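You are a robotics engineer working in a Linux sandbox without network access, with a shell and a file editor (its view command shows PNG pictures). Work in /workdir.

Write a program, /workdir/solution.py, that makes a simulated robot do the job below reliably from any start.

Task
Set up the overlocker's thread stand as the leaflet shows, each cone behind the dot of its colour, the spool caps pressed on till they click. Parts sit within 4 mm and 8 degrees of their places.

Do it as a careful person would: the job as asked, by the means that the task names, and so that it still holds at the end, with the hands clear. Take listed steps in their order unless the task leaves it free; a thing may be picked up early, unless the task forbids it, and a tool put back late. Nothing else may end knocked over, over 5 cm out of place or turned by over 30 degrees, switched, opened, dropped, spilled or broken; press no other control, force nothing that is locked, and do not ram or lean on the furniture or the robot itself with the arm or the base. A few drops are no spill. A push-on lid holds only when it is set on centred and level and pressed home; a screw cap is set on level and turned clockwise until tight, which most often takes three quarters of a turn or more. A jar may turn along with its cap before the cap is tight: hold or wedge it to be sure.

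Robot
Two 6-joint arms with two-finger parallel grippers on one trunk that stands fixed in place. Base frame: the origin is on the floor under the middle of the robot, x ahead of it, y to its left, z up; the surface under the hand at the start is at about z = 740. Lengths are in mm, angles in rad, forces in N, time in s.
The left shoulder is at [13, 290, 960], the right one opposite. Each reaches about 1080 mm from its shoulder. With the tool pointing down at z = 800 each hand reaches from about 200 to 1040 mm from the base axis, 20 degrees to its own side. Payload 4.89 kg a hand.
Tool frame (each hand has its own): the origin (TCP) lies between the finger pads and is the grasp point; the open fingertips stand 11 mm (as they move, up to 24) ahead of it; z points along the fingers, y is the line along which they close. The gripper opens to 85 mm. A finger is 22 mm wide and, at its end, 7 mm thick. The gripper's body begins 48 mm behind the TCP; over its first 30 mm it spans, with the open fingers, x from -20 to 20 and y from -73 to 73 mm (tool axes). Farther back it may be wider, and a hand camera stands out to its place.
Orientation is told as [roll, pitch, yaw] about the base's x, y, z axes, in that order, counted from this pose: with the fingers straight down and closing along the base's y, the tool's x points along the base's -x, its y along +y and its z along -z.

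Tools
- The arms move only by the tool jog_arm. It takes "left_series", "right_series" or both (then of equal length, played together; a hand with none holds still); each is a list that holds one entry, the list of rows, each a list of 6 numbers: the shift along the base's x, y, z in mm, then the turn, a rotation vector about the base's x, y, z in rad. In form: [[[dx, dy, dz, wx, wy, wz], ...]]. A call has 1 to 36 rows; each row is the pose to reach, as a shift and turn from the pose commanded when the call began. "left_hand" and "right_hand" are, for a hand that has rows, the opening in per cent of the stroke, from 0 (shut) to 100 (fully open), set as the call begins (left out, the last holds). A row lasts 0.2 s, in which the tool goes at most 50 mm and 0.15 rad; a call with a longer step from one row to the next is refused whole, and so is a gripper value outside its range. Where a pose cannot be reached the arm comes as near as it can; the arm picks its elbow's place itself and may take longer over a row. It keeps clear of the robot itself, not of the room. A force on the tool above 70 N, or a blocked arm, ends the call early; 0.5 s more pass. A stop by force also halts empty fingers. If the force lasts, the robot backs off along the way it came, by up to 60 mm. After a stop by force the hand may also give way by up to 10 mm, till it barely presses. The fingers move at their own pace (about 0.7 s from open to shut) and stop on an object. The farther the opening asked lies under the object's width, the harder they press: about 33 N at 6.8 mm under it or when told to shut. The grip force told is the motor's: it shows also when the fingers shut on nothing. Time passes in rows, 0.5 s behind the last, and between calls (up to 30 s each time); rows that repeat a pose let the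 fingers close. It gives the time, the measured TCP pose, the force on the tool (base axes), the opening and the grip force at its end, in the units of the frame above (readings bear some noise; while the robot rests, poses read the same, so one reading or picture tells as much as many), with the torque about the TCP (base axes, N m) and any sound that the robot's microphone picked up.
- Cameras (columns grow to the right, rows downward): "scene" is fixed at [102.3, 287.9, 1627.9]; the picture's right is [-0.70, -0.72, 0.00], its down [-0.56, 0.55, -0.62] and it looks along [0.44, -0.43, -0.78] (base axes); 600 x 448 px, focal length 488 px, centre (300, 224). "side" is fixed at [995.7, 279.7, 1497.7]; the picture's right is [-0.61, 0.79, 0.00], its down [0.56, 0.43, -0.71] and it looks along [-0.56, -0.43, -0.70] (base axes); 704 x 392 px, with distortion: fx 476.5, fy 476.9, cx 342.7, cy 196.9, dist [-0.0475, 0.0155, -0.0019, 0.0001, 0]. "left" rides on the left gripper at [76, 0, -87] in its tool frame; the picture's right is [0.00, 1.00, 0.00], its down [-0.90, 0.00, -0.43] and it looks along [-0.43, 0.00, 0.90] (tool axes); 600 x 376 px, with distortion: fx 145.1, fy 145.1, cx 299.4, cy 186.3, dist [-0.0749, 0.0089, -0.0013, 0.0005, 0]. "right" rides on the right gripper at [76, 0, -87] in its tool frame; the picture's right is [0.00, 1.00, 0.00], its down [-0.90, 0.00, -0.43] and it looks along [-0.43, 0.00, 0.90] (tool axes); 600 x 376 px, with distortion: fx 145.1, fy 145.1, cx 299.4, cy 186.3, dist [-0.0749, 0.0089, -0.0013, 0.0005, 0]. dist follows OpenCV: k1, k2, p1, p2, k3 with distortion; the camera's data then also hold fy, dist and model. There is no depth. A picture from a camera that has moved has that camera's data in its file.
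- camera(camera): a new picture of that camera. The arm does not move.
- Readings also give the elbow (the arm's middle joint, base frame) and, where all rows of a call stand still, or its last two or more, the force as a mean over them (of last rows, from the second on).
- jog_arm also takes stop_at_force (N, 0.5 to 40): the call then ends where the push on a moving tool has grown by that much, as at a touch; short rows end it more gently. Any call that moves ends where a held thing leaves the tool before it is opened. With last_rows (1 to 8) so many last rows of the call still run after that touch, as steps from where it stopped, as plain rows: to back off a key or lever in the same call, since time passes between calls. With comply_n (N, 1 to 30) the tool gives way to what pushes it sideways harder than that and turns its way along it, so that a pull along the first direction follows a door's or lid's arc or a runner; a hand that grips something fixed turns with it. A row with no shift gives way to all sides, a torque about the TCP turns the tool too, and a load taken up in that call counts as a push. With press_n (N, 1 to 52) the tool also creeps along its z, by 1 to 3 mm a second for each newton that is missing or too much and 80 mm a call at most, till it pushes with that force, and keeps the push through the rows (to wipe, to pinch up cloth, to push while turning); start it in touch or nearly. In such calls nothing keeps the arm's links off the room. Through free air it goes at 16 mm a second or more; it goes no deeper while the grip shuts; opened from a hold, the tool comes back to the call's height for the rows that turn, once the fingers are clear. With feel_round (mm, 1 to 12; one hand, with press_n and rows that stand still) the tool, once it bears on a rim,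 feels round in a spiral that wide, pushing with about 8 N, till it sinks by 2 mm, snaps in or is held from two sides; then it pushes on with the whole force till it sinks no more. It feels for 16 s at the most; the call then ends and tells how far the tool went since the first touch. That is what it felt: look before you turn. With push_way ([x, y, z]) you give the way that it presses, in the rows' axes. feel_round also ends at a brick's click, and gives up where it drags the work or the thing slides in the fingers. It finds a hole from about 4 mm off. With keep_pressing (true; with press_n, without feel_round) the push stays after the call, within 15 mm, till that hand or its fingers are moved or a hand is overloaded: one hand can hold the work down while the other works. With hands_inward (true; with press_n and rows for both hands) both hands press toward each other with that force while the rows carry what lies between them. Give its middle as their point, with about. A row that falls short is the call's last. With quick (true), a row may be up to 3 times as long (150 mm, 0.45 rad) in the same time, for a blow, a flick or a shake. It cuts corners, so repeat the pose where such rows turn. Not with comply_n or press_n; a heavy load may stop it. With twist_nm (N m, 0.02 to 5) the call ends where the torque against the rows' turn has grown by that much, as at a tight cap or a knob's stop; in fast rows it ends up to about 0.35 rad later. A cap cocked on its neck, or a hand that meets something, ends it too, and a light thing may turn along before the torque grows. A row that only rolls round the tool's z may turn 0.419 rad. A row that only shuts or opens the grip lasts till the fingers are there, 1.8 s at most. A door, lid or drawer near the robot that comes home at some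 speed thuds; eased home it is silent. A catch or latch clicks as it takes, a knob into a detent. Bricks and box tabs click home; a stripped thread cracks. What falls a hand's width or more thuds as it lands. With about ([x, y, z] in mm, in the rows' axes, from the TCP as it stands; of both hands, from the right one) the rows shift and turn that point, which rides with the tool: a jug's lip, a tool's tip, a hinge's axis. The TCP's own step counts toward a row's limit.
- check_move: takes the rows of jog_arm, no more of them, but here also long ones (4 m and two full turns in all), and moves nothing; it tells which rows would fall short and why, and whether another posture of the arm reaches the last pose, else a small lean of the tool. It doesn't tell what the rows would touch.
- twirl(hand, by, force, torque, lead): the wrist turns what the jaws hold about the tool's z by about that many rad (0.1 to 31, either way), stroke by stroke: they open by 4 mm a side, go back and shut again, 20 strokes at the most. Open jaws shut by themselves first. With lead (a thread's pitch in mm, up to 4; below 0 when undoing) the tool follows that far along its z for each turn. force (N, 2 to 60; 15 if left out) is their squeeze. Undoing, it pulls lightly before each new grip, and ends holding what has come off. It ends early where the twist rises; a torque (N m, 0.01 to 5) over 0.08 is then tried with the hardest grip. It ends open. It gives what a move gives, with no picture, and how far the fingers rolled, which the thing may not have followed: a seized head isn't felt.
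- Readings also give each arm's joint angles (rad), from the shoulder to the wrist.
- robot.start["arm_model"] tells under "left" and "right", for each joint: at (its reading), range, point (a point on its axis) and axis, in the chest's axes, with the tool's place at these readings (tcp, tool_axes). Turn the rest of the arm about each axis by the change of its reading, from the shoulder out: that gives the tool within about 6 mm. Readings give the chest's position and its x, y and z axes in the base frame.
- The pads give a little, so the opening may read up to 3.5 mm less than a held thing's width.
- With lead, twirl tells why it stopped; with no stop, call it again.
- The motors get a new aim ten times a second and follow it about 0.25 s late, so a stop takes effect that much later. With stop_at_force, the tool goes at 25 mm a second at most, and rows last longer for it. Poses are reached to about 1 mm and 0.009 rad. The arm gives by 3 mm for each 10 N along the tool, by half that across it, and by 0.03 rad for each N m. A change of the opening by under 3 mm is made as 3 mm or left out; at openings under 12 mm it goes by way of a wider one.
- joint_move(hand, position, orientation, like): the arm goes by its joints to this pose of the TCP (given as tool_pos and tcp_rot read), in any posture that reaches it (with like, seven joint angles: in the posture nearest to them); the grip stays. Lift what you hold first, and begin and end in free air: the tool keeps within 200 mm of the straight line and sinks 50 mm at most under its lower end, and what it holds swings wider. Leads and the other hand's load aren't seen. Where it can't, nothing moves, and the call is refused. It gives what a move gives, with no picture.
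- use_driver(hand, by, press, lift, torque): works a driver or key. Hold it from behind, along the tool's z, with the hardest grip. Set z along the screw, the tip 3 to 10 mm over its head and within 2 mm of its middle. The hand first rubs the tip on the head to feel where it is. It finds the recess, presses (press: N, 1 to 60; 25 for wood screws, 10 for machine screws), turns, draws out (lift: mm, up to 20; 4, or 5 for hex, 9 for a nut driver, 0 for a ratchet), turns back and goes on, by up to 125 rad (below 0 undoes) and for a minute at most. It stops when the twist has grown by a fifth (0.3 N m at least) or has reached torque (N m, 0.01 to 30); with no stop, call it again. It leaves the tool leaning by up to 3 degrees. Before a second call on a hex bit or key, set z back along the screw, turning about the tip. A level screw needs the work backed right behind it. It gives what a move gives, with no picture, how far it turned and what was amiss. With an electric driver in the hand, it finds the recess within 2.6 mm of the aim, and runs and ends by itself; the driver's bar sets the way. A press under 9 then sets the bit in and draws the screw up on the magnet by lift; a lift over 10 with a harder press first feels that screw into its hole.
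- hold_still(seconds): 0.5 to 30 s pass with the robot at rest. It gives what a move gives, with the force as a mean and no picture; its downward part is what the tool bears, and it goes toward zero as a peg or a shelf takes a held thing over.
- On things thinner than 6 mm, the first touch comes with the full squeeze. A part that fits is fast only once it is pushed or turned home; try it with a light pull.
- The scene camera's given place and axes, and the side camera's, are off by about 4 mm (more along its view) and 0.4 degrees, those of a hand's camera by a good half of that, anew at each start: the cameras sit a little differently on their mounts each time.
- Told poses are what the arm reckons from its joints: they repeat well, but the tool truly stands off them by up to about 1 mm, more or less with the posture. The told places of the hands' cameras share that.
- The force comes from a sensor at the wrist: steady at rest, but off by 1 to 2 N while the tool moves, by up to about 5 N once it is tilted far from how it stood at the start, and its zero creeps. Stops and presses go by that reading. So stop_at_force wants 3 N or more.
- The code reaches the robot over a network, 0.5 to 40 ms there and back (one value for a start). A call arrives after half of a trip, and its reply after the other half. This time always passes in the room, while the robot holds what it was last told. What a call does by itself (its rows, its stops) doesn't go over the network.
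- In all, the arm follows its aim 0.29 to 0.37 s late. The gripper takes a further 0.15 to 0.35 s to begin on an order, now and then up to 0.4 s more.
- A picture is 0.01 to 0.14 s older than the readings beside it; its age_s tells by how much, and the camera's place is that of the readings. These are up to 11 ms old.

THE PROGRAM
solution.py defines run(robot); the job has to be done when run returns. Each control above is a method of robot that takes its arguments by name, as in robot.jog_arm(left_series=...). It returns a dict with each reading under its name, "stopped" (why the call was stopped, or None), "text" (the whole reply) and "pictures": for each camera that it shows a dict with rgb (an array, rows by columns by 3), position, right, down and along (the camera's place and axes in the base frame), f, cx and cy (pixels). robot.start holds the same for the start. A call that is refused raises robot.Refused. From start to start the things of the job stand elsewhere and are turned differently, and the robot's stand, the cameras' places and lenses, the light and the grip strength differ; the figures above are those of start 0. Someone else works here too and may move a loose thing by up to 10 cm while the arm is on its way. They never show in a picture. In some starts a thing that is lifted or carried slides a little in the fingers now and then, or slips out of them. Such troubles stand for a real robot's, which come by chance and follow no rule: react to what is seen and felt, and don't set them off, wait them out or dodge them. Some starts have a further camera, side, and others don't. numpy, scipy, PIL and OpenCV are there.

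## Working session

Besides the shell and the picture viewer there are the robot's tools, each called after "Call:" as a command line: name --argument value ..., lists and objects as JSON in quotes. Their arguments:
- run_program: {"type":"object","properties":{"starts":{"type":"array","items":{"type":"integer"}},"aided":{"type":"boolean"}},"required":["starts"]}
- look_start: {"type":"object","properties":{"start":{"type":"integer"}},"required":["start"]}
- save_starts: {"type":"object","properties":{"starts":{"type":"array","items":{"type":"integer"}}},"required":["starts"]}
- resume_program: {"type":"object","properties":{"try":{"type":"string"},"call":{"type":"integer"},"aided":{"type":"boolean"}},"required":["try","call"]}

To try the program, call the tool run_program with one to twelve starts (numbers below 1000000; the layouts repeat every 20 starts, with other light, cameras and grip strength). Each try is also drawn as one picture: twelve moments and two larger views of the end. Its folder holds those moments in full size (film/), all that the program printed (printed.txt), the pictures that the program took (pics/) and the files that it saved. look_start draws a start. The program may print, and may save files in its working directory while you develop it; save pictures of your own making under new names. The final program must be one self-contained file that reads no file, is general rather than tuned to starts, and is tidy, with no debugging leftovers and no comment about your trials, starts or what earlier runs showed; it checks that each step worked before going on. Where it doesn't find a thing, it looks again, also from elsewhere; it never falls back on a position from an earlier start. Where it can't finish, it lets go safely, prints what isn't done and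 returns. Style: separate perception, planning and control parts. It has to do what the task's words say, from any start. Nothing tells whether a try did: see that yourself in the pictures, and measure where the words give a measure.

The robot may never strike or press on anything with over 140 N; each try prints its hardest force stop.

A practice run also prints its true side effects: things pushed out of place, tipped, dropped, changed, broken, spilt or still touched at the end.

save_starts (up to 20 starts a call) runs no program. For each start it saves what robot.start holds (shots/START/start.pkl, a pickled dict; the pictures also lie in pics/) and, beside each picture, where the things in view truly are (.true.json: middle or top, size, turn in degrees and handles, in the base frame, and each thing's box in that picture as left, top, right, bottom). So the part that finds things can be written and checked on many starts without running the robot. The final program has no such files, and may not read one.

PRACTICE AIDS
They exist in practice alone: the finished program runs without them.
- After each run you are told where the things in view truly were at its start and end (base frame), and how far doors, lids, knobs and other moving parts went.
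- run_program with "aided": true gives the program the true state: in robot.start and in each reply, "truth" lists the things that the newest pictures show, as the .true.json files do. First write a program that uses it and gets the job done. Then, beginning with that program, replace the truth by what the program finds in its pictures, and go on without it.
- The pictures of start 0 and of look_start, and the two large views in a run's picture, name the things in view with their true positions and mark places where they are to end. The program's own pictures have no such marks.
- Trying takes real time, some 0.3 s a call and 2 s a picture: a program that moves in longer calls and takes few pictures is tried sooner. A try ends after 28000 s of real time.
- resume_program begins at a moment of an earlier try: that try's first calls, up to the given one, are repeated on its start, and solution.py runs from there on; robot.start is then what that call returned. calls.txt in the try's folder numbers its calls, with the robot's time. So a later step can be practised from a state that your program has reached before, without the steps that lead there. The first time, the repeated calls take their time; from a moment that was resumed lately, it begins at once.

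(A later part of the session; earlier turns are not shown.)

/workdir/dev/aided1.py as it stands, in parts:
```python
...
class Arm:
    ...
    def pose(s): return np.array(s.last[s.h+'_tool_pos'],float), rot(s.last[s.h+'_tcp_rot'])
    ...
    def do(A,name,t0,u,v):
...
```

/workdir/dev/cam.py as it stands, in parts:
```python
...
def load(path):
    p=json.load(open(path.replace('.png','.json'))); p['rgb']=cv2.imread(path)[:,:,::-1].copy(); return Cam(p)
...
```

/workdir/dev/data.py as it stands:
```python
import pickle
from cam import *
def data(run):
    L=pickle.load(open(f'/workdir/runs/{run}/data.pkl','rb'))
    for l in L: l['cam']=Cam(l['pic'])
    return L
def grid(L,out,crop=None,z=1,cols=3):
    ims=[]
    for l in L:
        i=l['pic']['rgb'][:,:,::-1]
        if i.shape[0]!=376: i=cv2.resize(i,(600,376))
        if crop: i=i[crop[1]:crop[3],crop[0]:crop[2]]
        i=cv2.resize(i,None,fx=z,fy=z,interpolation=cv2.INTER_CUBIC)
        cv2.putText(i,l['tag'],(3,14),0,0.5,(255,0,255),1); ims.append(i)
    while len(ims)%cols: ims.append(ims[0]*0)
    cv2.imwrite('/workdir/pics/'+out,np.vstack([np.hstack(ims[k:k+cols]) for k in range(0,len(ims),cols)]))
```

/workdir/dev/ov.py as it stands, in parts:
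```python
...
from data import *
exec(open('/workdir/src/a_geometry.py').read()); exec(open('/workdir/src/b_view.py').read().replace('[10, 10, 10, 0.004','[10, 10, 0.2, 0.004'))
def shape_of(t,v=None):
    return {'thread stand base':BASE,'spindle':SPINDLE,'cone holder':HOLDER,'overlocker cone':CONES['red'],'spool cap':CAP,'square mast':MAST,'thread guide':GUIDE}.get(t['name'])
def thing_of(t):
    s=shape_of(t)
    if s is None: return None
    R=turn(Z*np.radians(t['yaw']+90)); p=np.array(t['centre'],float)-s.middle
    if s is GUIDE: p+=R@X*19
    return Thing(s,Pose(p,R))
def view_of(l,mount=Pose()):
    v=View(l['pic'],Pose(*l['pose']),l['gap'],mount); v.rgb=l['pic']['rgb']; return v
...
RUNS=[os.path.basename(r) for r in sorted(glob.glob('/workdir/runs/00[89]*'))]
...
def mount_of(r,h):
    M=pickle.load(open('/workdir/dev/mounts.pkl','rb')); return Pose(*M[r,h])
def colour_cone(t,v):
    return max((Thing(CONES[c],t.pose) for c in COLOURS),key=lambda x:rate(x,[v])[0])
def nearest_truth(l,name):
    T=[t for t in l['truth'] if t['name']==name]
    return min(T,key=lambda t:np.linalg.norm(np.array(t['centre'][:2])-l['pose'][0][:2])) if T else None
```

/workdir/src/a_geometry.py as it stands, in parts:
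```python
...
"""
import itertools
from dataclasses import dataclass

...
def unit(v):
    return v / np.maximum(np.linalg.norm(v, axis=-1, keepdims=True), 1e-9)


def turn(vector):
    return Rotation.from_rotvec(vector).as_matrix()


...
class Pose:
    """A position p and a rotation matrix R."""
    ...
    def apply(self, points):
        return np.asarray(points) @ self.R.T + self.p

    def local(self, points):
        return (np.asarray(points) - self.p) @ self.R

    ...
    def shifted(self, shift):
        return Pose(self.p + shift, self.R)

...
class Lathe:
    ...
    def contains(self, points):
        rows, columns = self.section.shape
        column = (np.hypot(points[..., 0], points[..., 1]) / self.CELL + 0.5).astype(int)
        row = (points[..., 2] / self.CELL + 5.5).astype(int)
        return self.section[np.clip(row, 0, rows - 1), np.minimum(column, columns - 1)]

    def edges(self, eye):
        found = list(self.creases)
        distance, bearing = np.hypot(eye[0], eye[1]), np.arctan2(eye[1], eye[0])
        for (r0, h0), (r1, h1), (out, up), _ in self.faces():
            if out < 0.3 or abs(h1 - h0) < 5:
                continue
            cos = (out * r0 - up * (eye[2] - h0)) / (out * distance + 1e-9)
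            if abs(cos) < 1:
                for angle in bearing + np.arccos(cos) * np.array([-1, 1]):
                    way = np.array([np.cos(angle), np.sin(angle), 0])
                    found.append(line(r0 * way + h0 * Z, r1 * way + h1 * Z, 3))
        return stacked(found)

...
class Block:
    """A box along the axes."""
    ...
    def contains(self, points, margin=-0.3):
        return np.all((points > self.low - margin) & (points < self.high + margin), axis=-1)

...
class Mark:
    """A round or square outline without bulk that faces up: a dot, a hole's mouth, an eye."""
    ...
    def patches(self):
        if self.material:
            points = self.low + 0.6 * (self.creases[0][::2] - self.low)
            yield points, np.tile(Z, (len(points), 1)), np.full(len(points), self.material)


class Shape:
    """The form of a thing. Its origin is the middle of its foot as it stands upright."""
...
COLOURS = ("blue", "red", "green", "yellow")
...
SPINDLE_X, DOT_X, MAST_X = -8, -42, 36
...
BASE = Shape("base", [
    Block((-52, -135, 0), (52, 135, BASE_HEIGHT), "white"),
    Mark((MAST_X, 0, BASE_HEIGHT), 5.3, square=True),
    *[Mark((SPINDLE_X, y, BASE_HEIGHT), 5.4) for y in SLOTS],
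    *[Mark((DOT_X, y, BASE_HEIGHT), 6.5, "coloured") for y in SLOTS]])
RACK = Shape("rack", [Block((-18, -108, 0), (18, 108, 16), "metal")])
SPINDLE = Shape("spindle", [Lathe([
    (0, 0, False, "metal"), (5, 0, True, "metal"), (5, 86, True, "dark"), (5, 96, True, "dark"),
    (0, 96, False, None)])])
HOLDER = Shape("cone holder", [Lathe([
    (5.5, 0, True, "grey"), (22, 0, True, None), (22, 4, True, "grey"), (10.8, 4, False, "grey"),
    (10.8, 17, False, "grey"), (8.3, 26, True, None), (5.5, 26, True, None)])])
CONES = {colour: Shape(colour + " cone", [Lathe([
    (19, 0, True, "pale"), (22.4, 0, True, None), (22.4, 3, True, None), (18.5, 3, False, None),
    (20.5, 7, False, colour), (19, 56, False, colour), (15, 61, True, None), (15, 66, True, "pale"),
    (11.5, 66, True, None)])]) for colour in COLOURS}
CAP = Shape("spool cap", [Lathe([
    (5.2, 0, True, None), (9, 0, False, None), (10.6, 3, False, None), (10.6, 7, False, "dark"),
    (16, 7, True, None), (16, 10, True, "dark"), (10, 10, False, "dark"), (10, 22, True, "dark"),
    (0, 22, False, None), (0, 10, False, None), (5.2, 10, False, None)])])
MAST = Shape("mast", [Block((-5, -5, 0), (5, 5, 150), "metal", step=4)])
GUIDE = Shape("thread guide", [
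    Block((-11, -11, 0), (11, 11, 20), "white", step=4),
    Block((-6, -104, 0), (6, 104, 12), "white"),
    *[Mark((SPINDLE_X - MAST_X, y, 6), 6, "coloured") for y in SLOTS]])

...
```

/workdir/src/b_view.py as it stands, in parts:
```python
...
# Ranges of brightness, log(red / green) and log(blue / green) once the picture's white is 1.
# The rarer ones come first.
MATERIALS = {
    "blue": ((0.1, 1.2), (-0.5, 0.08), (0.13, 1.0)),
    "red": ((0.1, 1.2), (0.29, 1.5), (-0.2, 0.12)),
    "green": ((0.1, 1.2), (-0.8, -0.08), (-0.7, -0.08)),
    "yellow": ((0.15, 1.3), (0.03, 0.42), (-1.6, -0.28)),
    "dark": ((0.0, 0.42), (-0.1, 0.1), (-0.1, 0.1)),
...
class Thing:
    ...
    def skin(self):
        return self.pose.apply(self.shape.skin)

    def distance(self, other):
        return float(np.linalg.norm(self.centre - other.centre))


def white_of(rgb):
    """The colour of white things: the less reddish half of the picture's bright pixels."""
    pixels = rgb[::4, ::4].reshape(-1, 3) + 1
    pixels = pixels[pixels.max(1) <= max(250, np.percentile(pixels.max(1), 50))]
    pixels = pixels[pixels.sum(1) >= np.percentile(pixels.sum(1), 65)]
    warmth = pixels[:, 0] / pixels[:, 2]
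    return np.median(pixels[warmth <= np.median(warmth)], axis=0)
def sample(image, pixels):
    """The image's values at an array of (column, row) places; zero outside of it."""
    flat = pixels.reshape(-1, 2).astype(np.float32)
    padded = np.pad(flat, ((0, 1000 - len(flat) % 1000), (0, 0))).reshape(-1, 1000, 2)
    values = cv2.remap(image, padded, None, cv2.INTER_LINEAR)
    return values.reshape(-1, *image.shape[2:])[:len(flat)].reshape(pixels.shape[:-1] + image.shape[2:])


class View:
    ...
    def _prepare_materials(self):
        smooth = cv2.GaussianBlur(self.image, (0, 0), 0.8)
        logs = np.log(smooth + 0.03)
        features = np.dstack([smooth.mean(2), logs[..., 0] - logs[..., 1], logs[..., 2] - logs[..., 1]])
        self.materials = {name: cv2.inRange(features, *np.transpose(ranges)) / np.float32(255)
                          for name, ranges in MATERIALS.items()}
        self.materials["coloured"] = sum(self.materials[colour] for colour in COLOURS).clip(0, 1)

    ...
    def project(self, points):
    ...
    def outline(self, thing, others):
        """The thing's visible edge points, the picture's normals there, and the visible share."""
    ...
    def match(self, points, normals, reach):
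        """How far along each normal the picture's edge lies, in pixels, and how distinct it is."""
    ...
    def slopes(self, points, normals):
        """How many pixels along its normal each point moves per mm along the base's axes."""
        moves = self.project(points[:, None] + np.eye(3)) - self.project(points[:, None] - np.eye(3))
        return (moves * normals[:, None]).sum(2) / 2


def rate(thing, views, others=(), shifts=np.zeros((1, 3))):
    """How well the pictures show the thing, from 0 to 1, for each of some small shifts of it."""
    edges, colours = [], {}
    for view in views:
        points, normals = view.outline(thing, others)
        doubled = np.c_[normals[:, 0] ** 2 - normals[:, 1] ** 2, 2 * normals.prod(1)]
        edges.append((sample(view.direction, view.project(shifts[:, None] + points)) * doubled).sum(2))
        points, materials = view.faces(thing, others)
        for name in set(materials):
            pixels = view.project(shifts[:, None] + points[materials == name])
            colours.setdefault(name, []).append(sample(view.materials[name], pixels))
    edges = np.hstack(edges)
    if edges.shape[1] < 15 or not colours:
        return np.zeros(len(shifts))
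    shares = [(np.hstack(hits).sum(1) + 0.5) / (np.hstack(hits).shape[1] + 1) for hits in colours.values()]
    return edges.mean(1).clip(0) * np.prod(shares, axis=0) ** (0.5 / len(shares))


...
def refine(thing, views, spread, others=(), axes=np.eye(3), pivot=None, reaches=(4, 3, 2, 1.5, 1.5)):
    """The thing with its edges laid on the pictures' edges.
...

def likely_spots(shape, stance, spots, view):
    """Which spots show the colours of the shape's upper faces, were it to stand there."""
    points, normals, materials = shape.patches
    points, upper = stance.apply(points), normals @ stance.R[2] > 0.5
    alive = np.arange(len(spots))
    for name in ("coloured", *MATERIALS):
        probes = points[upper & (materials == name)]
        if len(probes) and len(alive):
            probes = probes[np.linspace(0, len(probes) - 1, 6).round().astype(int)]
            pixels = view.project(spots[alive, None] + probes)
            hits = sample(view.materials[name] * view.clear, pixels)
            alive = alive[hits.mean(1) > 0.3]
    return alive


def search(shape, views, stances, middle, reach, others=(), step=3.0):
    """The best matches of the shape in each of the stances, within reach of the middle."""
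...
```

View /workdir/pics/a.png

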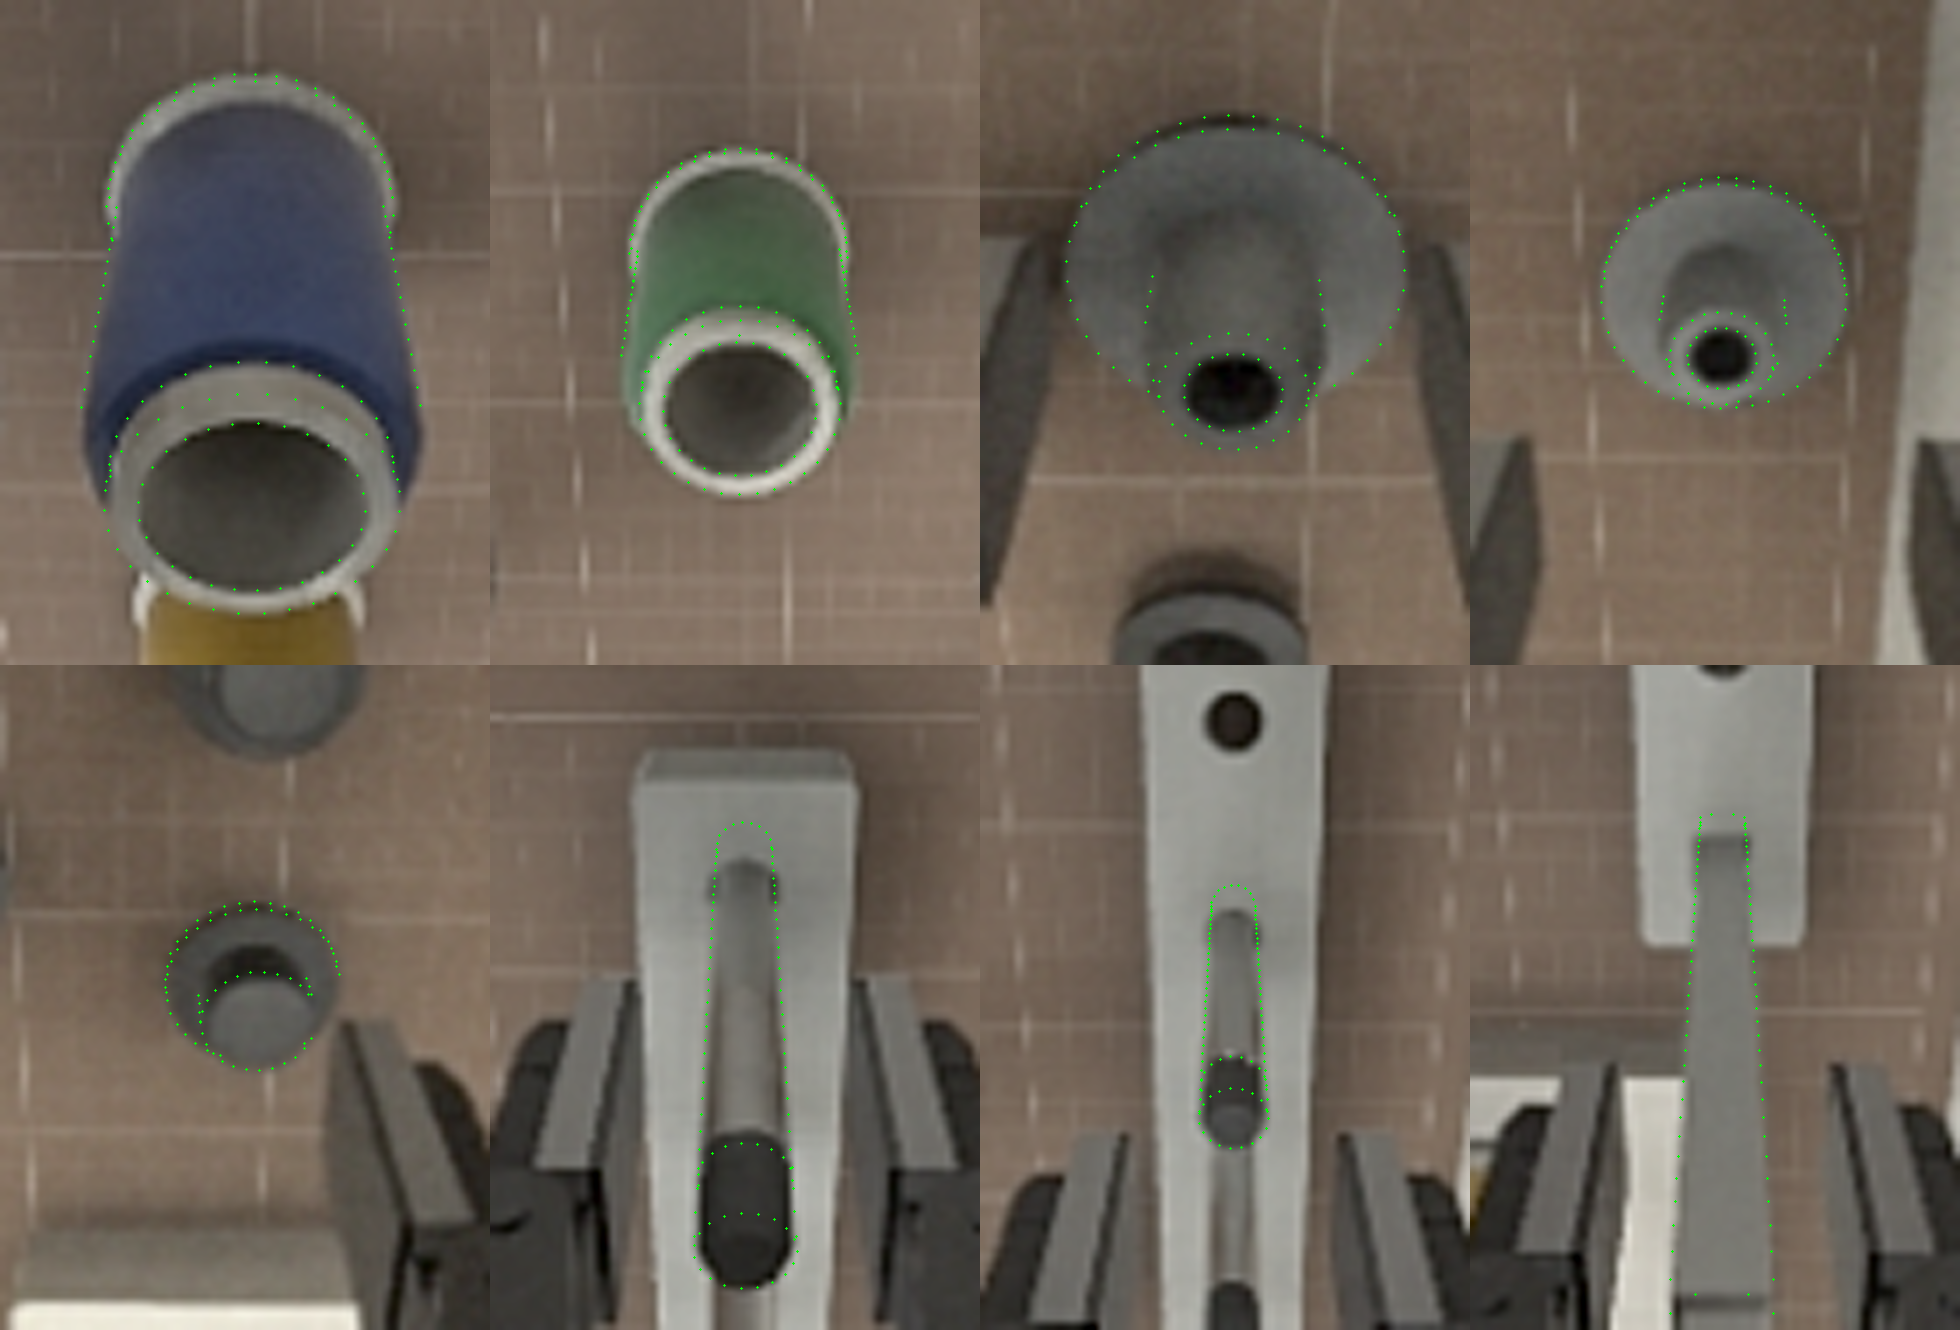

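View /workdir/pics/b.png

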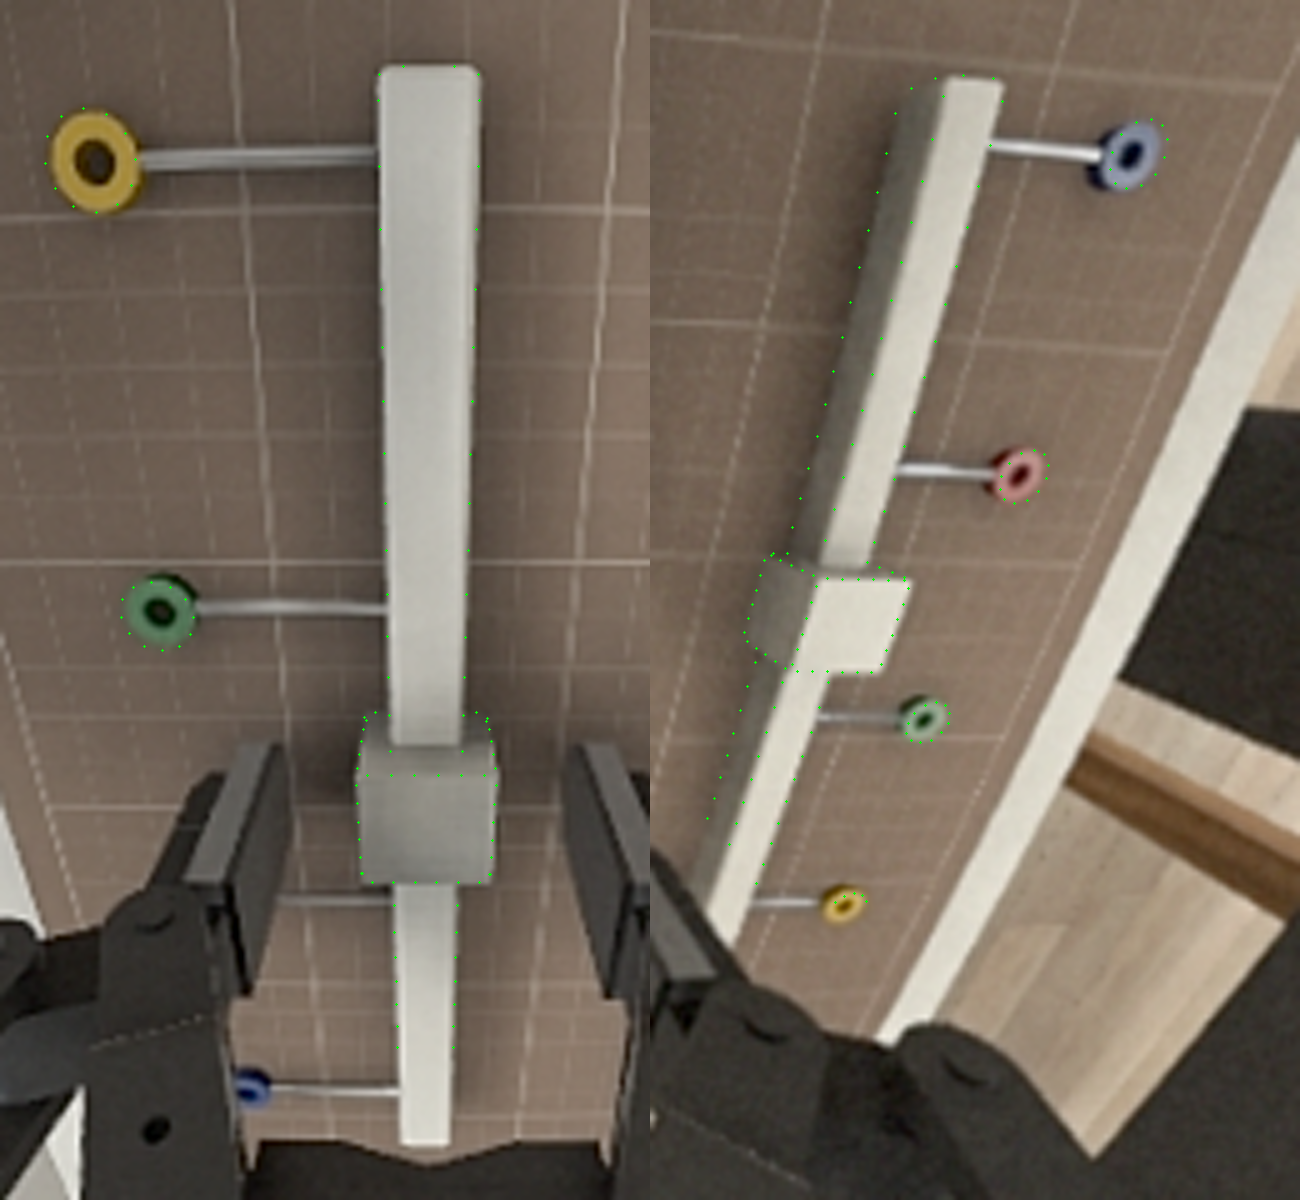

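```bash
cd /workdir/dev; python - <<'E'
p='/workdir/src/a_geometry.py'; s=open(p).read()
s=s.replace('(5, 86, True, "dark")','(5, 84, True, "dark")')
s=s.replace('(10.8, 4, False, "grey")','(10.8, 4, True, "grey")').replace('(10, 10, False, "dark")','(10, 10, True, "dark")')
s=s.replace('(20.5, 7, False, colour)','(20.5, 7, True, colour)')
s=s.replace('Mark((SPINDLE_X - MAST_X, y, 6), 6, "coloured")','Mark((SPINDLE_X - MAST_X, y, 4), 5.5, "coloured")')
s=s.replace('self.low + 0.6 * (self','self.low + 0.7 * (self')
s=s.replace('RACK = Shape("rack", [Block((-18, -108, 0), (18, 108, 16), "metal")])','''RACK = Shape("rack", [
    Block((-18, -108, 0), (18, 108, 16), "metal"), Mark((0, -90, 16), 5.5, square=True),
    *[Mark((0, y, 16), 5.5) for y in (-45, 0, 45, 90)]])''')
open(p,'w').write(s)
E
cat > t2.py <<'E'
from ov import *
import collections
R=collections.defaultdict(list); B=collections.defaultdict(list)
for r in RUNS:
    L=data(r); M={h:mount_of(r,h) for h in('left','right')}
    m=thing_of([t for t in L[0]['truth']+L[4]['truth'] if t['name']=='square mast'][0]); rack=Thing(RACK,m.pose.shifted([0,90,0]))
    for l in L:
        if not l['tag'].startswith(('at ','over ')): continue
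        name=l['tag'].split(' ',1)[1].replace('cap','spool cap'); tr=nearest_truth(l,name)
        if tr is None or tr['tilt']>0: continue
        v=view_of(l,M[l['h']]); t=thing_of(tr)
        if 'overlocker' in name: t=colour_cone(t,v)
        f=refine(t,[v],[3,3,.3,.001,.001,.02],others=[rack])
        d=v.tool.R.T@(f.pose.p-t.pose.p); B[l['tag']].append([*d,f.score,*(f.pose.p-t.pose.p)[:2]])
        if not f.shape.round: continue
        P,N=v.outline(f,[rack]); e,w=v.match(P,N,1.5); S=v.slopes(P,N); q=f.pose.local(P)
        rad=np.hypot(q[:,0],q[:,1]); er=unit(q*[1,1,0])@f.pose.R.T
        for cr in f.shape.solids[0].creases:
            r0,h0=np.hypot(*cr[0][0,:2]),cr[0][0,2]; s=(abs(rad-r0)<.01)&(abs(q[:,2]-h0)<.01)
            if s.any(): R[name,r0,h0].append(np.c_[(S*er).sum(1),S[:,2],e,w][s])
for k in R:
    a=np.vstack(R[k]); w=np.sqrt(a[:,3]); x=np.linalg.lstsq(a[:,:2]*w[:,None],a[:,2]*w,rcond=None)[0]
    print(k[0],float(k[1]),float(k[2]),len(a),'dr,dh',x,'w %.2f'%a[:,3].mean(),'rms %.2f'%np.sqrt(np.average(a[:,2]**2,weights=a[:,3])))
for k in B:
    a=np.array(B[k]); print(k,len(a),'tool med',np.median(a[:,:2],0),'sd',a[:,:2].std(0),'max',abs(a[:,:2]).max(0),'world',np.median(a[:,4:],0),'score',np.percentile(a[:,3],[0,10,50]))
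E
time python t2.py
```

```text
spindle 5.0 84.0 1327 dr,dh [-0.24 -0.3 ] w 0.93 rms 0.37
spindle 5.0 96.0 2280 dr,dh [-0.18 -0.31] w 0.69 rms 0.59
cone holder 22.0 0.0 2322 dr,dh [-0.28  0.02] w 0.72 rms 0.71
cone holder 22.0 4.0 4541 dr,dh [-0.03 -0.02] w 0.72 rms 0.24
cone holder 10.8 4.0 1596 dr,dh [ 0.08 -0.31] w 0.56 rms 0.41
cone holder 8.3 26.0 2602 dr,dh [0.4  0.07] w 0.42 rms 0.56
cone holder 5.5 26.0 2171 dr,dh [-0.41 -0.03] w 0.96 rms 0.47
cone holder 5.5 0.0 114 dr,dh [ 0.78 -2.1 ] w 0.62 rms 0.60
spool cap 16.0 7.0 287 dr,dh [0.34 0.12] w 0.62 rms 0.83
spool cap 16.0 10.0 386 dr,dh [-0.09 -0.52] w 0.60 rms 0.47
spool cap 10.0 10.0 224 dr,dh [-0.02  0.14] w 0.82 rms 0.24
spool cap 10.0 22.0 343 dr,dh [-0.66 -0.26] w 0.75 rms 0.67
overlocker cone 22.4 0.0 2731 dr,dh [0.52 1.83] w 0.90 rms 0.35
overlocker cone 22.4 3.0 3103 dr,dh [ 0.59 -0.8 ] w 0.86 rms 0.61
overlocker cone 20.5 7.0 2442 dr,dh [-0.67 -2.31] w 0.87 rms 0.49
overlocker cone 15.0 61.0 2089 dr,dh [-0.49 -0.12] w 0.76 rms 0.61
overlocker cone 15.0 66.0 4080 dr,dh [-0.13 -0.11] w 0.72 rms 0.45
overlocker cone 11.5 66.0 3480 dr,dh [-0.02  0.01] w 0.94 rms 0.23
overlocker cone 19.0 0.0 145 dr,dh [-0.58  2.97] w 0.57 rms 0.64
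over spindle 60 tool med [ 0.79 -0.63] sd [0.5  0.76] max [1.89 1.79] world [-0.63  0.8 ] score [0.71 0.74 0.76]
at spindle 60 tool med [ 0.76 -0.61] sd [0.38 0.75] max [1.72 1.8 ] world [-0.6   0.76] score [0.4  0.63 0.72]
over cone holder 55 tool med [-0.08 -0.13] sd [0.33 0.81] max [1.   4.55] world [0.13 0.09] score [0.57 0.66 0.72]
at cone holder 54 tool med [-0.15 -0.02] sd [0.36 0.48] max [1.35 1.41] world [0.02 0.15] score [0.33 0.44 0.55]
over cap 15 tool med [-0.21  0.34] sd [0.26 0.53] max [0.81 0.94] world [-0.34  0.22] score [0.55 0.59 0.65]
over overlocker cone 60 tool med [-0.34 -0.65] sd [0.5  0.74] max [1.27 2.02] world [-0.66 -0.33] score [0.64 0.76 0.81]
at overlocker cone 60 tool med [-0.63 -0.52] sd [0.56 0.7 ] max [1.56 1.63] world [-0.58 -0.63] score [0.63 0.7  0.74]
over square mast 15 tool med [ 0.16 -0.69] sd [0.6  0.72] max [1.32 1.49] world [-0.69  0.16] score [0.54 0.55 0.64]
at square mast 15 tool med [ 0.67 -0.69] sd [0.47 0.71] max [1.35 1.32] world [-0.69  0.67] score [0.57 0.6  0.66]
over thread guide 16 tool med [-0.35 -0.74] sd [0.68 0.64] max [1.61 1.58] world [-0.74 -0.35] score [0.51 0.7  0.76]
at thread guide 15 tool med [-0.58 -0.64] sd [0.57 0.63] max [1.3  1.61] world [-0.64 -0.57] score [0.69 0.77 0.8 ]
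real	0m22.759s
user	0m22.742s
sys	0m0.212s
```

```bash
cd /workdir/dev; python - <<'E'
p='/workdir/src/a_geometry.py'; s=open(p).read()
s=s.replace('(20.5, 7, True, colour)','(19.9, 5, True, None), (20.5, 8, False, colour)').replace('22.4','22.6').replace('(15, 61, True','(14.6, 61, True')
s=s.replace('(5.5, 0, True, "grey")','(5.3, 0, True, "grey")').replace('(8.3, 26, True, None), (5.5, 26, True, None)','(8.5, 26, True, None), (5.3, 26, True, None)')
s=s.replace('(10, 22, True, "dark")','(9.6, 22, True, "dark")')
open(p,'w').write(s)
E
cat > t2.py <<'E'
from ov import *
def best(shape,views,stances,mid,reach,n,others,step,spread):
    out=[]
    for c in search(shape,views,stances,mid,reach,others,step):
        if len(out)>=n: break
        if all(c.distance(o)>20 for o in out): out.append(refine(c,views,spread,others))
    return sorted(out,key=lambda t:-t.score)
def yaws(n,full=2*np.pi): return [Pose([0,0,749],turn(Z*a)) for a in np.arange(n)*full/n]
for r in RUNS:
    L=data(r); M={h:mount_of(r,h) for h in('left','right')}
    V={h:[view_of(l,M[h]) for l in L if l['h']==h and l['tag'] in('survey','base0')] for h in M}
    T=[thing_of(t) for l in L[:8] for t in l['truth']]; T=[t for t in T if t]
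    b=[t for t in T if t.shape is BASE][0]; line_=r+' '; known=[]
    for shape,h,n,st,reach,step in ((BASE,'left',1,yaws(120),(300,400),4),(RACK,'left',1,yaws(45,np.pi),(250,500),4),(GUIDE,'left',1,yaws(120),(250,300),3),*[(CONES[c],'left',1,yaws(1),(300,600),3) for c in COLOURS],(SPINDLE,'left',4,yaws(1),(300,600),2),(MAST,'left',1,yaws(1),(300,600),2),(HOLDER,'right',4,yaws(1),(300,600),3),(CAP,'right',4,yaws(1),(300,600),3)):
        t0=time.time()
        F=best(shape,V[h][:1] if shape is BASE else V[h],st,b.pose.p[:2],reach,n+3,known,step,[3,3,4 if shape is HOLDER else 1,*([.15]*2 if shape is HOLDER else [.002]*2),.05])
        same=[t for t in T if t.shape is shape or (t.shape.name.endswith(' cone') and shape.name.endswith(' cone'))]
        err=max([min(f.distance(t) for t in same) for f in F[:n]] or [99]) if same and shape is not CAP else 0
        known+=F[:n]
        line_+=' | %s %.2f/%.2f e%.0f %.0fs'%(shape.name[:6],F[n-1].score if len(F)>=n else -1,F[n].score if len(F)>n else 0,err,time.time()-t0)
    print(line_,flush=True)
E
time timeout 570 python t2.py
```

```text
008_start1  | base 0.79/0.49 e1 14s | rack 0.62/0.46 e0 152s | thread 0.75/0.29 e1 44s | blue c 0.74/0.08 e1 0s | red co 0.77/0.09 e1 0s | green  0.72/0.07 e1 0s | yellow 0.83/0.05 e1 0s | spindl 0.44/0.19 e2 1s | mast 0.38/0.28 e43 4s | cone h 0.68/0.39 e2 2s | spool  0.67/0.37 e0 1s
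008_start19  | base 0.79/0.48 e1 13s | rack 0.61/0.22 e0 155s | thread 0.71/0.35 e1 43s | blue c 0.74/0.07 e2 0s | red co 0.77/0.04 e1 0s | green  0.75/0.05 e2 0s | yellow 0.83/0.05 e2 0s | spindl 0.39/0.18 e3 1s | mast 0.33/0.23 e44 4s | cone h 0.52/0.44 e3 2s | spool  0.66/0.29 e0 1s
real	9m30.012s
user	9m28.819s
sys	0m1.566s
```

```bash
cd /workdir/dev; python - <<'E'
p='/workdir/src/b_view.py'; s=open(p).read()
i=s.index('def likely_spots')
s=s[:i]+'''def probes_of(shape, stance):
    """Points of the shape that show from above in that stance, by the map they should show on."""
    eye = stance.local(stance.apply(shape.middle) + [20, 30, 500])
    points, normals, materials = shape.patches
    upper = normals @ stance.R[2] > 0.3
    groups = {name: points[upper & (materials == name)] for name in set(materials[upper])}
    groups["edge"] = shape.edges(eye)[0]
    probes = {}
    for name, points in groups.items():
        trails = points[:, None] + np.arange(1, 40, 2.0)[:, None] * unit(eye - points)[:, None]
        points = points[~shape.contains(trails).any(1)]
        if len(points):
            probes[name] = stance.apply(points[::1 + len(points) // 30])
    return probes


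def likely_poses(shape, views, stances, middle, reach, step, count):
    """A quick sweep over a grid for the places where colours and edges suggest the shape."""
    border = int(2 * shape.radius / step) + 2
    columns, rows = (np.broadcast_to(reach, 2) / step).astype(int)
    xs = middle[0] + step * np.arange(-columns - border, columns + border + 1)
    ys = middle[1] + step * np.arange(-rows - border, rows + border + 1)

    @functools.lru_cache(maxsize=None)
    def layer(name, height):
        points = np.stack(np.meshgrid(xs, ys, [height], indexing="ij"), -1)[:, :, 0]
        shown = sum(sample(np.dstack([view.maps[name] * view.clear, view.clear]), view.project(points))
                    for view in views)
        return (shown[..., 0] + 0.03) / (shown[..., 1] + 0.1)

    found = []
    for stance in stances:
        promise = 1.0
        for name, points in probes_of(shape, stance).items():
            cells = np.round(points / step).astype(int) + [border, border, 0]
            promise = promise * sum(layer(name, k * step)[i:i + 2 * columns + 1, j:j + 2 * rows + 1]
                                    for i, j, k in cells) / len(cells)
        peaks = np.argwhere(promise >= cv2.dilate(promise, np.ones((7, 7))))
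        for i, j in peaks[np.argsort(-promise[tuple(peaks.T)])[:count]]:
            found.append((promise[i, j], stance.shifted([xs[i + border], ys[j + border], 0])))
    return [pose for _, pose in sorted(found, key=lambda entry: -entry[0])[:count]]


def search(shape, views, stances, middle, reach, others=(), step=3.0, count=100):
    """Rough matches of the shape in any of the stances within reach of the middle, best first."""
    shifts = np.array(list(itertools.product(*[step * np.arange(-2, 2.1, 2 / 3)] * 2, [0])))
    found = []
    for pose in likely_poses(shape, views, stances, middle, reach, step, count):
        thing = Thing(shape, pose)
        if not any(thing.overlaps(other) for other in others):
            scores = rate(thing, views, others, shifts)
            found.append(Thing(shape, pose.shifted(shifts[scores.argmax()]), scores.max()))
    return sorted(found, key=lambda thing: -thing.score)
'''
s=s.replace('self.materials = {name','self.maps = {name').replace('''        self.materials["coloured"] = sum(self.materials[colour] for colour in COLOURS).clip(0, 1)''','''        self.maps["coloured"] = sum(self.maps[colour] for colour in COLOURS).clip(0, 1)
        self.maps["edge"] = np.linalg.norm(self.direction, axis=2) ** 2''').replace('view.materials[name]','view.maps[name]')
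s=s.replace('''                          for name, ranges in MATERIALS''','''                     for name, ranges in MATERIALS''')
s=s.replace('''        return float(np.linalg.norm(self.centre - other.centre))
''','''        return float(np.linalg.norm(self.centre - other.centre))

    def overlaps(self, other):
        """Whether a good part of one lies within the other, which two real things cannot do."""
        if self.distance(other) > self.shape.radius + other.shape.radius:
            return False
        return any(a.shape.encloses(a.pose.local(b.pose.apply(b.shape.skin[::7]))).mean() > 0.25
                   for a, b in ((self, other), (other, self)))
''')
s=s.replace("# The rarer ones come first.\n","")
open(p,'w').write(s)
p='/workdir/src/a_geometry.py'; s=open(p).read()
s=s.replace("import itertools\n","import functools\nimport itertools\n")
s=s.replace('''    def edges(self, eye):
        """Points on the edges''','''    def encloses(self, points):
        """Which points lie within the shape's box or, of a round one, its cylinder."""
        inside = np.all((points > self.low - 1) & (points < self.high + 1), axis=-1)
        if self.round:
            inside &= np.hypot(points[:, 0], points[:, 1]) < self.high[0] + 1
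        return inside

    def edges(self, eye):
        """Points on the edges''')
open(p,'w').write(s)
E
time timeout 570 python t2.py
```

```text
008_start1  | base 0.79/0.49 e1 1s | rack 0.62/0.46 e0 1s | thread 0.75/0.28 e1 1s | blue c 0.74/0.16 e1 1s | red co 0.77/0.16 e1 1s | green  0.72/0.23 e1 1s | yellow 0.83/0.20 e1 1s | spindl 0.44/0.43 e2 1s | mast 0.39/0.35 e41 1s | cone h 0.68/0.28 e2 1s | spool  0.67/0.56 e0 1s
008_start19  | base 0.79/0.48 e1 1s | rack 0.61/0.45 e0 1s | thread 0.71/0.35 e1 1s | blue c 0.74/0.28 e2 1s | red co 0.77/0.22 e1 1s | green  0.75/0.28 e2 1s | yellow 0.83/0.31 e2 1s | spindl 0.51/0.47 e367 1s | mast 0.32/0.29 e44 1s | cone h 0.69/0.24 e3 1s | spool  0.66/0.29 e0 1s
008_start2  | base 0.85/0.47 e1 1s | rack 0.65/0.46 e0 1s | thread 0.75/0.27 e1 1s | blue c 0.71/0.26 e2 1s | red co 0.76/0.16 e1 1s | green  0.72/0.11 e2 1s | yellow 0.83/0.11 e1 1s | spindl 0.42/0.37 e1 1s | mast 0.41/0.40 e1 1s | cone h 0.61/0.20 e2 1s | spool  0.60/0.27 e0 1s
009_start10  | base 0.78/0.45 e2 1s | rack 0.60/0.43 e0 1s | thread 0.74/0.27 e2 1s | blue c 0.73/0.21 e2 1s | red co 0.77/0.21 e2 1s | green  0.78/0.25 e2 1s | yellow 0.82/0.21 e2 1s | spindl 0.47/0.43 e210 1s | mast 0.40/0.29 e4 1s | cone h 0.59/0.36 e2 1s | spool  0.63/0.41 e0 1s
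009_start11  | base 0.76/0.45 e2 1s | rack 0.61/0.43 e0 1s | thread 0.73/0.32 e2 1s | blue c 0.73/0.16 e1 1s | red co 0.73/0.22 e2 1s | green  0.68/0.24 e2 1s | yellow 0.82/0.20 e1 1s | spindl 0.51/0.48 e345 1s | mast 0.36/0.25 e44 1s | cone h 0.43/0.26 e2 1s | spool  0.58/0.35 e0 1s
009_start12  | base 0.77/0.47 e2 1s | rack 0.64/0.48 e0 1s | thread 0.72/0.30 e2 1s | blue c 0.74/0.16 e2 1s | red co 0.76/0.23 e1 1s | green  0.61/0.25 e4 1s | yellow 0.83/0.24 e1 1s | spindl 0.45/0.44 e1 1s | mast 0.35/0.32 e7 1s | cone h 0.61/0.21 e1 1s | spool  0.62/0.28 e0 1s
009_start21  | base 0.78/0.49 e2 1s | rack 0.65/0.49 e0 1s | thread 0.75/0.28 e2 1s | blue c 0.72/0.15 e1 1s | red co 0.76/0.20 e1 1s | green  0.72/0.29 e1 1s | yellow 0.82/0.25 e1 1s | spindl 0.43/0.42 e578 1s | mast 0.32/0.27 e270 1s | cone h 0.64/0.23 e1 1s | spool  0.65/0.32 e0 1s
009_start3  | base 0.77/0.48 e3 1s | rack 0.57/0.41 e0 1s | thread 0.65/0.30 e2 1s | blue c 0.56/0.17 e1 1s | red co 0.68/0.22 e1 1s | green  0.57/0.22 e4 1s | yellow 0.73/0.20 e2 1s | spindl 0.47/0.46 e228 1s | mast 0.37/0.33 e43 1s | cone h 0.72/0.23 e1 1s | spool  0.64/0.39 e0 1s
009_start39  | base 0.79/0.49 e2 1s | rack 0.62/0.46 e0 1s | thread 0.73/0.29 e2 1s | blue c 0.75/0.24 e1 1s | red co 0.77/0.24 e1 1s | green  0.76/0.24 e1 1s | yellow 0.84/0.24 e1 1s | spindl 0.49/0.47 e607 1s | mast 0.28/0.27 e266 1s | cone h 0.62/0.25 e1 1s | spool  0.66/0.30 e0 1s
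009_start4  | base 0.80/0.50 e1 1s | rack 0.59/0.19 e0 1s | thread 0.73/0.28 e2 1s | blue c 0.64/0.18 e1 1s | red co 0.80/0.18 e1 1s | green  0.68/0.18 e1 1s | yellow 0.83/0.18 e1 1s | spindl 0.44/0.43 e1 1s | mast 0.33/0.30 e39 1s | cone h 0.48/0.20 e1 1s | spool  0.64/0.33 e0 1s
009_start5  | base 0.80/0.47 e0 1s | rack 0.66/0.49 e0 1s | thread 0.75/0.31 e1 1s | blue c 0.77/0.16 e1 1s | red co 0.82/0.18 e1 1s | green  0.75/0.16 e1 1s | yellow 0.85/0.15 e1 1s | spindl 0.47/0.40 e1 1s | mast 0.32/0.28 e42 1s | cone h 0.43/0.24 e3 1s | spool  0.65/0.37 e0 1s
009_start6  | base 0.79/0.48 e2 1s | rack 0.62/0.43 e0 1s | thread 0.71/0.34 e2 1s | blue c 0.68/0.22 e1 1s | red co 0.75/0.22 e1 1s | green  0.64/0.22 e1 1s | yellow 0.76/0.22 e2 1s | spindl 0.35/0.35 e219 1s | mast 0.48/0.31 e152 1s | cone h 0.62/0.42 e105 1s | spool  0.66/0.27 e0 1s
009_start7  | base 0.74/0.45 e1 1s | rack 0.58/0.41 e0 1s | thread 0.70/0.28 e1 1s | blue c 0.70/0.20 e1 1s | red co 0.71/0.20 e1 1s | green  0.66/0.22 e1 1s | yellow 0.77/0.24 e1 1s | spindl 0.37/0.35 e335 1s | mast 0.29/0.23 e43 1s | cone h 0.66/0.22 e3 1s | spool  0.62/0.33 e0 1s
009_start8  | base 0.77/0.48 e2 1s | rack 0.62/0.45 e0 1s | thread 0.74/0.24 e1 1s | blue c 0.70/0.11 e2 1s | red co 0.80/0.11 e1 1s | green  0.69/0.11 e2 1s | yellow 0.82/0.11 e2 1s | spindl 0.46/0.46 e600 1s | mast 0.37/0.34 e44 1s | cone h 0.63/0.23 e2 1s | spool  0.64/0.32 e0 1s
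009_start9  | base 0.75/0.48 e2 1s | rack 0.63/0.48 e0 1s | thread 0.74/0.29 e2 1s | blue c 0.64/0.33 e1 1s | red co 0.79/0.33 e1 1s | green  0.71/0.33 e1 1s | yellow 0.83/0.33 e1 1s | spindl 0.46/0.42 e1 1s | mast 0.43/0.39 e8 1s | cone h 0.68/0.22 e3 1s | spool  0.66/0.37 e0 1s
real	1m57.581s
user	1m58.534s
sys	0m1.970s
```

```bash
cd /workdir/dev
cat > t3.py <<'E'
from ov import *
for r in RUNS:
    L=data(r); S={}
    for l in L:
        for t in l['truth']:
            if t['name'] in('spindle','square mast') : continue
            c=np.array(t['centre']); K=S.setdefault(t['name'],[])
            if l['tag'].split()[0] in('lifted','gripped','hover','stuck') and t['name'] in l['tag']: continue
            if c[2]>783: continue
            if not any(np.linalg.norm(c-k)<4 for k in K):
                if l['clock']>45 and not (t['name']=='spool cap' and t['yaw']==-90) : print(r,l['clock'],l['tag'],l['pose'][0],t['name'],c,t['yaw'],t['tilt'],'prev',min(K,key=lambda k:np.linalg.norm(k-c)) if K else None)
                K.append(c)
E
python t3.py; grep -h "reach\|short\|body" ../runs/009_start21/log.txt ../runs/008_start1/log.txt ../runs/008_start19/log.txt | cut -c1-900 | head -8; python - <<'E'
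import pickle
s=pickle.load(open('/workdir/shots/0/start.pkl','rb')); print(s['arm_model']['left'])
E
```

```text
009_start12 166.4 over cone holder [ 424.4 -289.9  835.3] cone holder [ 370. -290.  762.] -89.0 0 prev [ 425. -290.  762.]
009_start12 167.7 over cone holder [ 369.7 -289.6  834.9] cone holder [ 336. -290.  762.] -92.0 0 prev [ 370. -290.  762.]
009_start12 169.2 at cone holder [ 368.4 -290.4  791.4] cone holder [ 346. -290.  762.] -92.0 0 prev [ 336. -290.  762.]
009_start12 174.1 missed [ 369.1 -289.9  881. ] cone holder [ 327. -290.  762.] -93.0 0 prev [ 336. -290.  762.]
009_start39 127.8 at cone holder [ 804.3 -385.7  780.1] cone holder [ 863. -419.  762.] -77.0 0 prev [ 804. -386.  762.]
009_start5 166.7 at cone holder [ 369.3 -386.4  781.2] cone holder [ 368. -391.  762.] -26.0 0 prev [ 369. -386.  762.]
009_start7 289.8 lost overlocker cone [494.6 220.2 959.9] overlocker cone [550. 262. 769.] 74.0 94 prev [585. 300. 782.]
009_start7 289.8 lost overlocker cone [494.6 220.2 959.9] overlocker cone [606. 207. 782.] -82.0 0 prev [595. 210. 782.]
009_start7 311.5 over thread guide [519.4   9.7 830.5] thread guide [503. -46. 759.] -91.0 0 prev [501.  10. 759.]
009_start7 312.8 over thread guide [521.6 -47.  830.9] thread guide [503. -53. 759.] -92.0 0 prev [503. -46. 759.]
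{'stopped': None, 'text': 'every row is in reach', 'every row is in reach': '', 'truth': [{'name': 'thread stand base', 'centre': [445.0, -90.0, 761.0], 'size': [270.0, 104.0, 24.0], 'yaw': -90.0, 'tilt': 0, 'foot_top_z': [749.0, 773.0]}, {'name': 'spindle', 'centre': [495.0, 275.0, 797.0], 'size': [10.0, 10.0, 96.0], 'yaw': -90.0, 'tilt': 0, 'foot_top_z': [749.0, 845.0]}, {'name': 'cone holder', 'centre': [284.0, -304.0, 762.0], 'size': [44.0, 44.0, 26.0], 'yaw': 150.0, 'tilt': 0, 'foot_top_z': [749.0, 775.0]}, {'name': 'overlocker cone', 'centre': [295.0, 120.0, 782.0], 'size': [45.0, 45.0, 66.0], 'yaw': -90.0, 'tilt': 0, 'foot_top_z': [749.0, 815.0]}, {'name': 'spindle', 'centre': [495.0, 230.0, 797.0], 'size': [10.0, 10.0, 96.0], 'yaw': -90.0, 'tilt': 0, 'foot_top_z': [749.0, 845.0]}, {'name': 'cone holder', 'centre': [236.0, -397.0, 762.0], 'size': [44.0, 44.0, 26.0], 'yaw': 150.0, 
{'stopped': None, 'text': 'right hand would fall short: row 1 (row 1: joint 3 at its end (1 is at the shoulder); short by 983.0 mm and 0.0 rad; no clear posture reaches the last pose from here)', 'right hand would fall short': 'row 1 (row 1: joint 3 at its end (1 is at the shoulder); short by 983.0 mm and 0.0 rad; no clear posture reaches the last pose from here)', 'truth': [{'name': 'thread stand base', 'centre': [445.0, -90.0, 761.0], 'size': [270.0, 104.0, 24.0], 'yaw': -90.0, 'tilt': 0, 'foot_top_z': [749.0, 773.0]}, {'name': 'spindle', 'centre': [495.0, 275.0, 797.0], 'size': [10.0, 10.0, 96.0], 'yaw': -90.0, 'tilt': 0, 'foot_top_z': [749.0, 845.0]}, {'name': 'cone holder', 'centre': [284.0, -304.0, 762.0], 'size': [44.0, 44.0, 26.0], 'yaw': 150.0, 'tilt': 0, 'foot_top_z': [749.0, 775.0]}, {'name': 'overlocker cone', 'centre': [295.0, 120.0, 782.0], 'size': [45.0, 45.0, 66.0], 'yaw'
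{'stopped': None, 'text': "right hand would fall short: row 1 (row 1: the arm would meet the robot's body; short by 166.0 mm and 0.0 rad; no clear posture reaches the last pose from here)", 'right hand would fall short': "row 1 (row 1: the arm would meet the robot's body; short by 166.0 mm and 0.0 rad; no clear posture reaches the last pose from here)", 'truth': [{'name': 'thread stand base', 'centre': [445.0, -90.0, 761.0], 'size': [270.0, 104.0, 24.0], 'yaw': -90.0, 'tilt': 0, 'foot_top_z': [749.0, 773.0]}, {'name': 'spindle', 'centre': [495.0, 275.0, 797.0], 'size': [10.0, 10.0, 96.0], 'yaw': -90.0, 'tilt': 0, 'foot_top_z': [749.0, 845.0]}, {'name': 'cone holder', 'centre': [284.0, -304.0, 762.0], 'size': [44.0, 44.0, 26.0], 'yaw': 150.0, 'tilt': 0, 'foot_top_z': [749.0, 775.0]}, {'name': 'overlocker cone', 'centre': [295.0, 120.0, 782.0], 'size': [45.0, 45.0, 66.0], 'yaw': -90.0, 'ti
107.4 r [ 284. -304.  780.] [283.8, -304.1, 822.1] [-0.002, -0.003, 1.574] F [-0.2, 0.4, 0.4] gap 46.3 0.1 ["right hand out of reach, approached as far as the arm can: row 1 (row 1: the arm would meet the robot's body; short by 15.0 mm and 0.0 rad)"]
113.3 r [ 236. -397.  835.] [249.7, -369.7, 940.0] [-0.004, -0.005, 1.575] F [0.2, 0.8, 0.2] gap 46.3 0.1 ["right hand out of reach, approached as far as the arm can: row 5 (row 5: the arm would meet the robot's body; short by 31.0 mm and 0.0 rad)"]
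114.2 r [ 236. -397.  780.] [249.6, -370.3, 937.2] [-0.004, -0.004, 1.575] F [0.1, 0.0, 0.3] gap 46.3 0.0 ["right hand out of reach, approached as far as the arm can: row 1 (row 1: the arm would meet the robot's body; short by 30.0 mm and 0.0 rad)"]
118.1 r [ 236. -397.  880.] [249.6, -370.3, 937.2] [-0.004, -0.004, 1.575] F [0.0, 0.3, 0.5] gap 46.3 0.1 ["right hand out of reach, approached as far as the arm can: row 1 (row 1: the arm would meet the robot's body; short by 32.0 mm and 0.0 rad)"]
311.4 l [831.  -40.  960.7] [829.8, -39.0, 949.0] [0.007, -0.006, -1.571] F [-0.3, -1.0, -0.2] gap 50.4 0.0 ['left hand out of reach, approached as far as the arm can: row 2 (row 2: joint 3 at its end (1 is at the shoulder); short by 12.0 mm and 0.0 rad)']
{'at': [0.35029, 0.22044, 0.0, 1.59558, 1.81619, 1.5694, 0.35203], 'range': [[-2.96706, 2.96706], [-1.65806, 1.95477], [0.0, 0.0], [0.03491, 2.86234], [-1.15192, 4.76475], [-2.96706, 2.96706], [-3.05433, 3.05433]], 'point': [[60.0, 420.0, 0.0], [12.6, 290.4, 0.0], [12.6, 290.4, 0.0], [144.9, 381.5, 414.7], [502.1, 251.0, 319.5], [458.5, 131.7, 319.5], [552.4, 97.3, 219.6]], 'axis': [[0.0, 0.0, -1.0], [0.3432, 0.9393, 0.0], [0.0, 0.0, 0.0], [0.3432, 0.9393, 0.0], [-0.3432, -0.9393, 0.0], [0.9393, -0.3432, 0.0001], [0.0003, 0.0013, 1.0]], 'slides': [False, False, False, False, False, False, False], 'tcp': [552.3, 97.1, 77.5], 'tool_axes': [[-1.0, -0.0017, 0.0003], [-0.0017, 1.0, -0.0013], [-0.0003, -0.0013, -1.0]]}
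```

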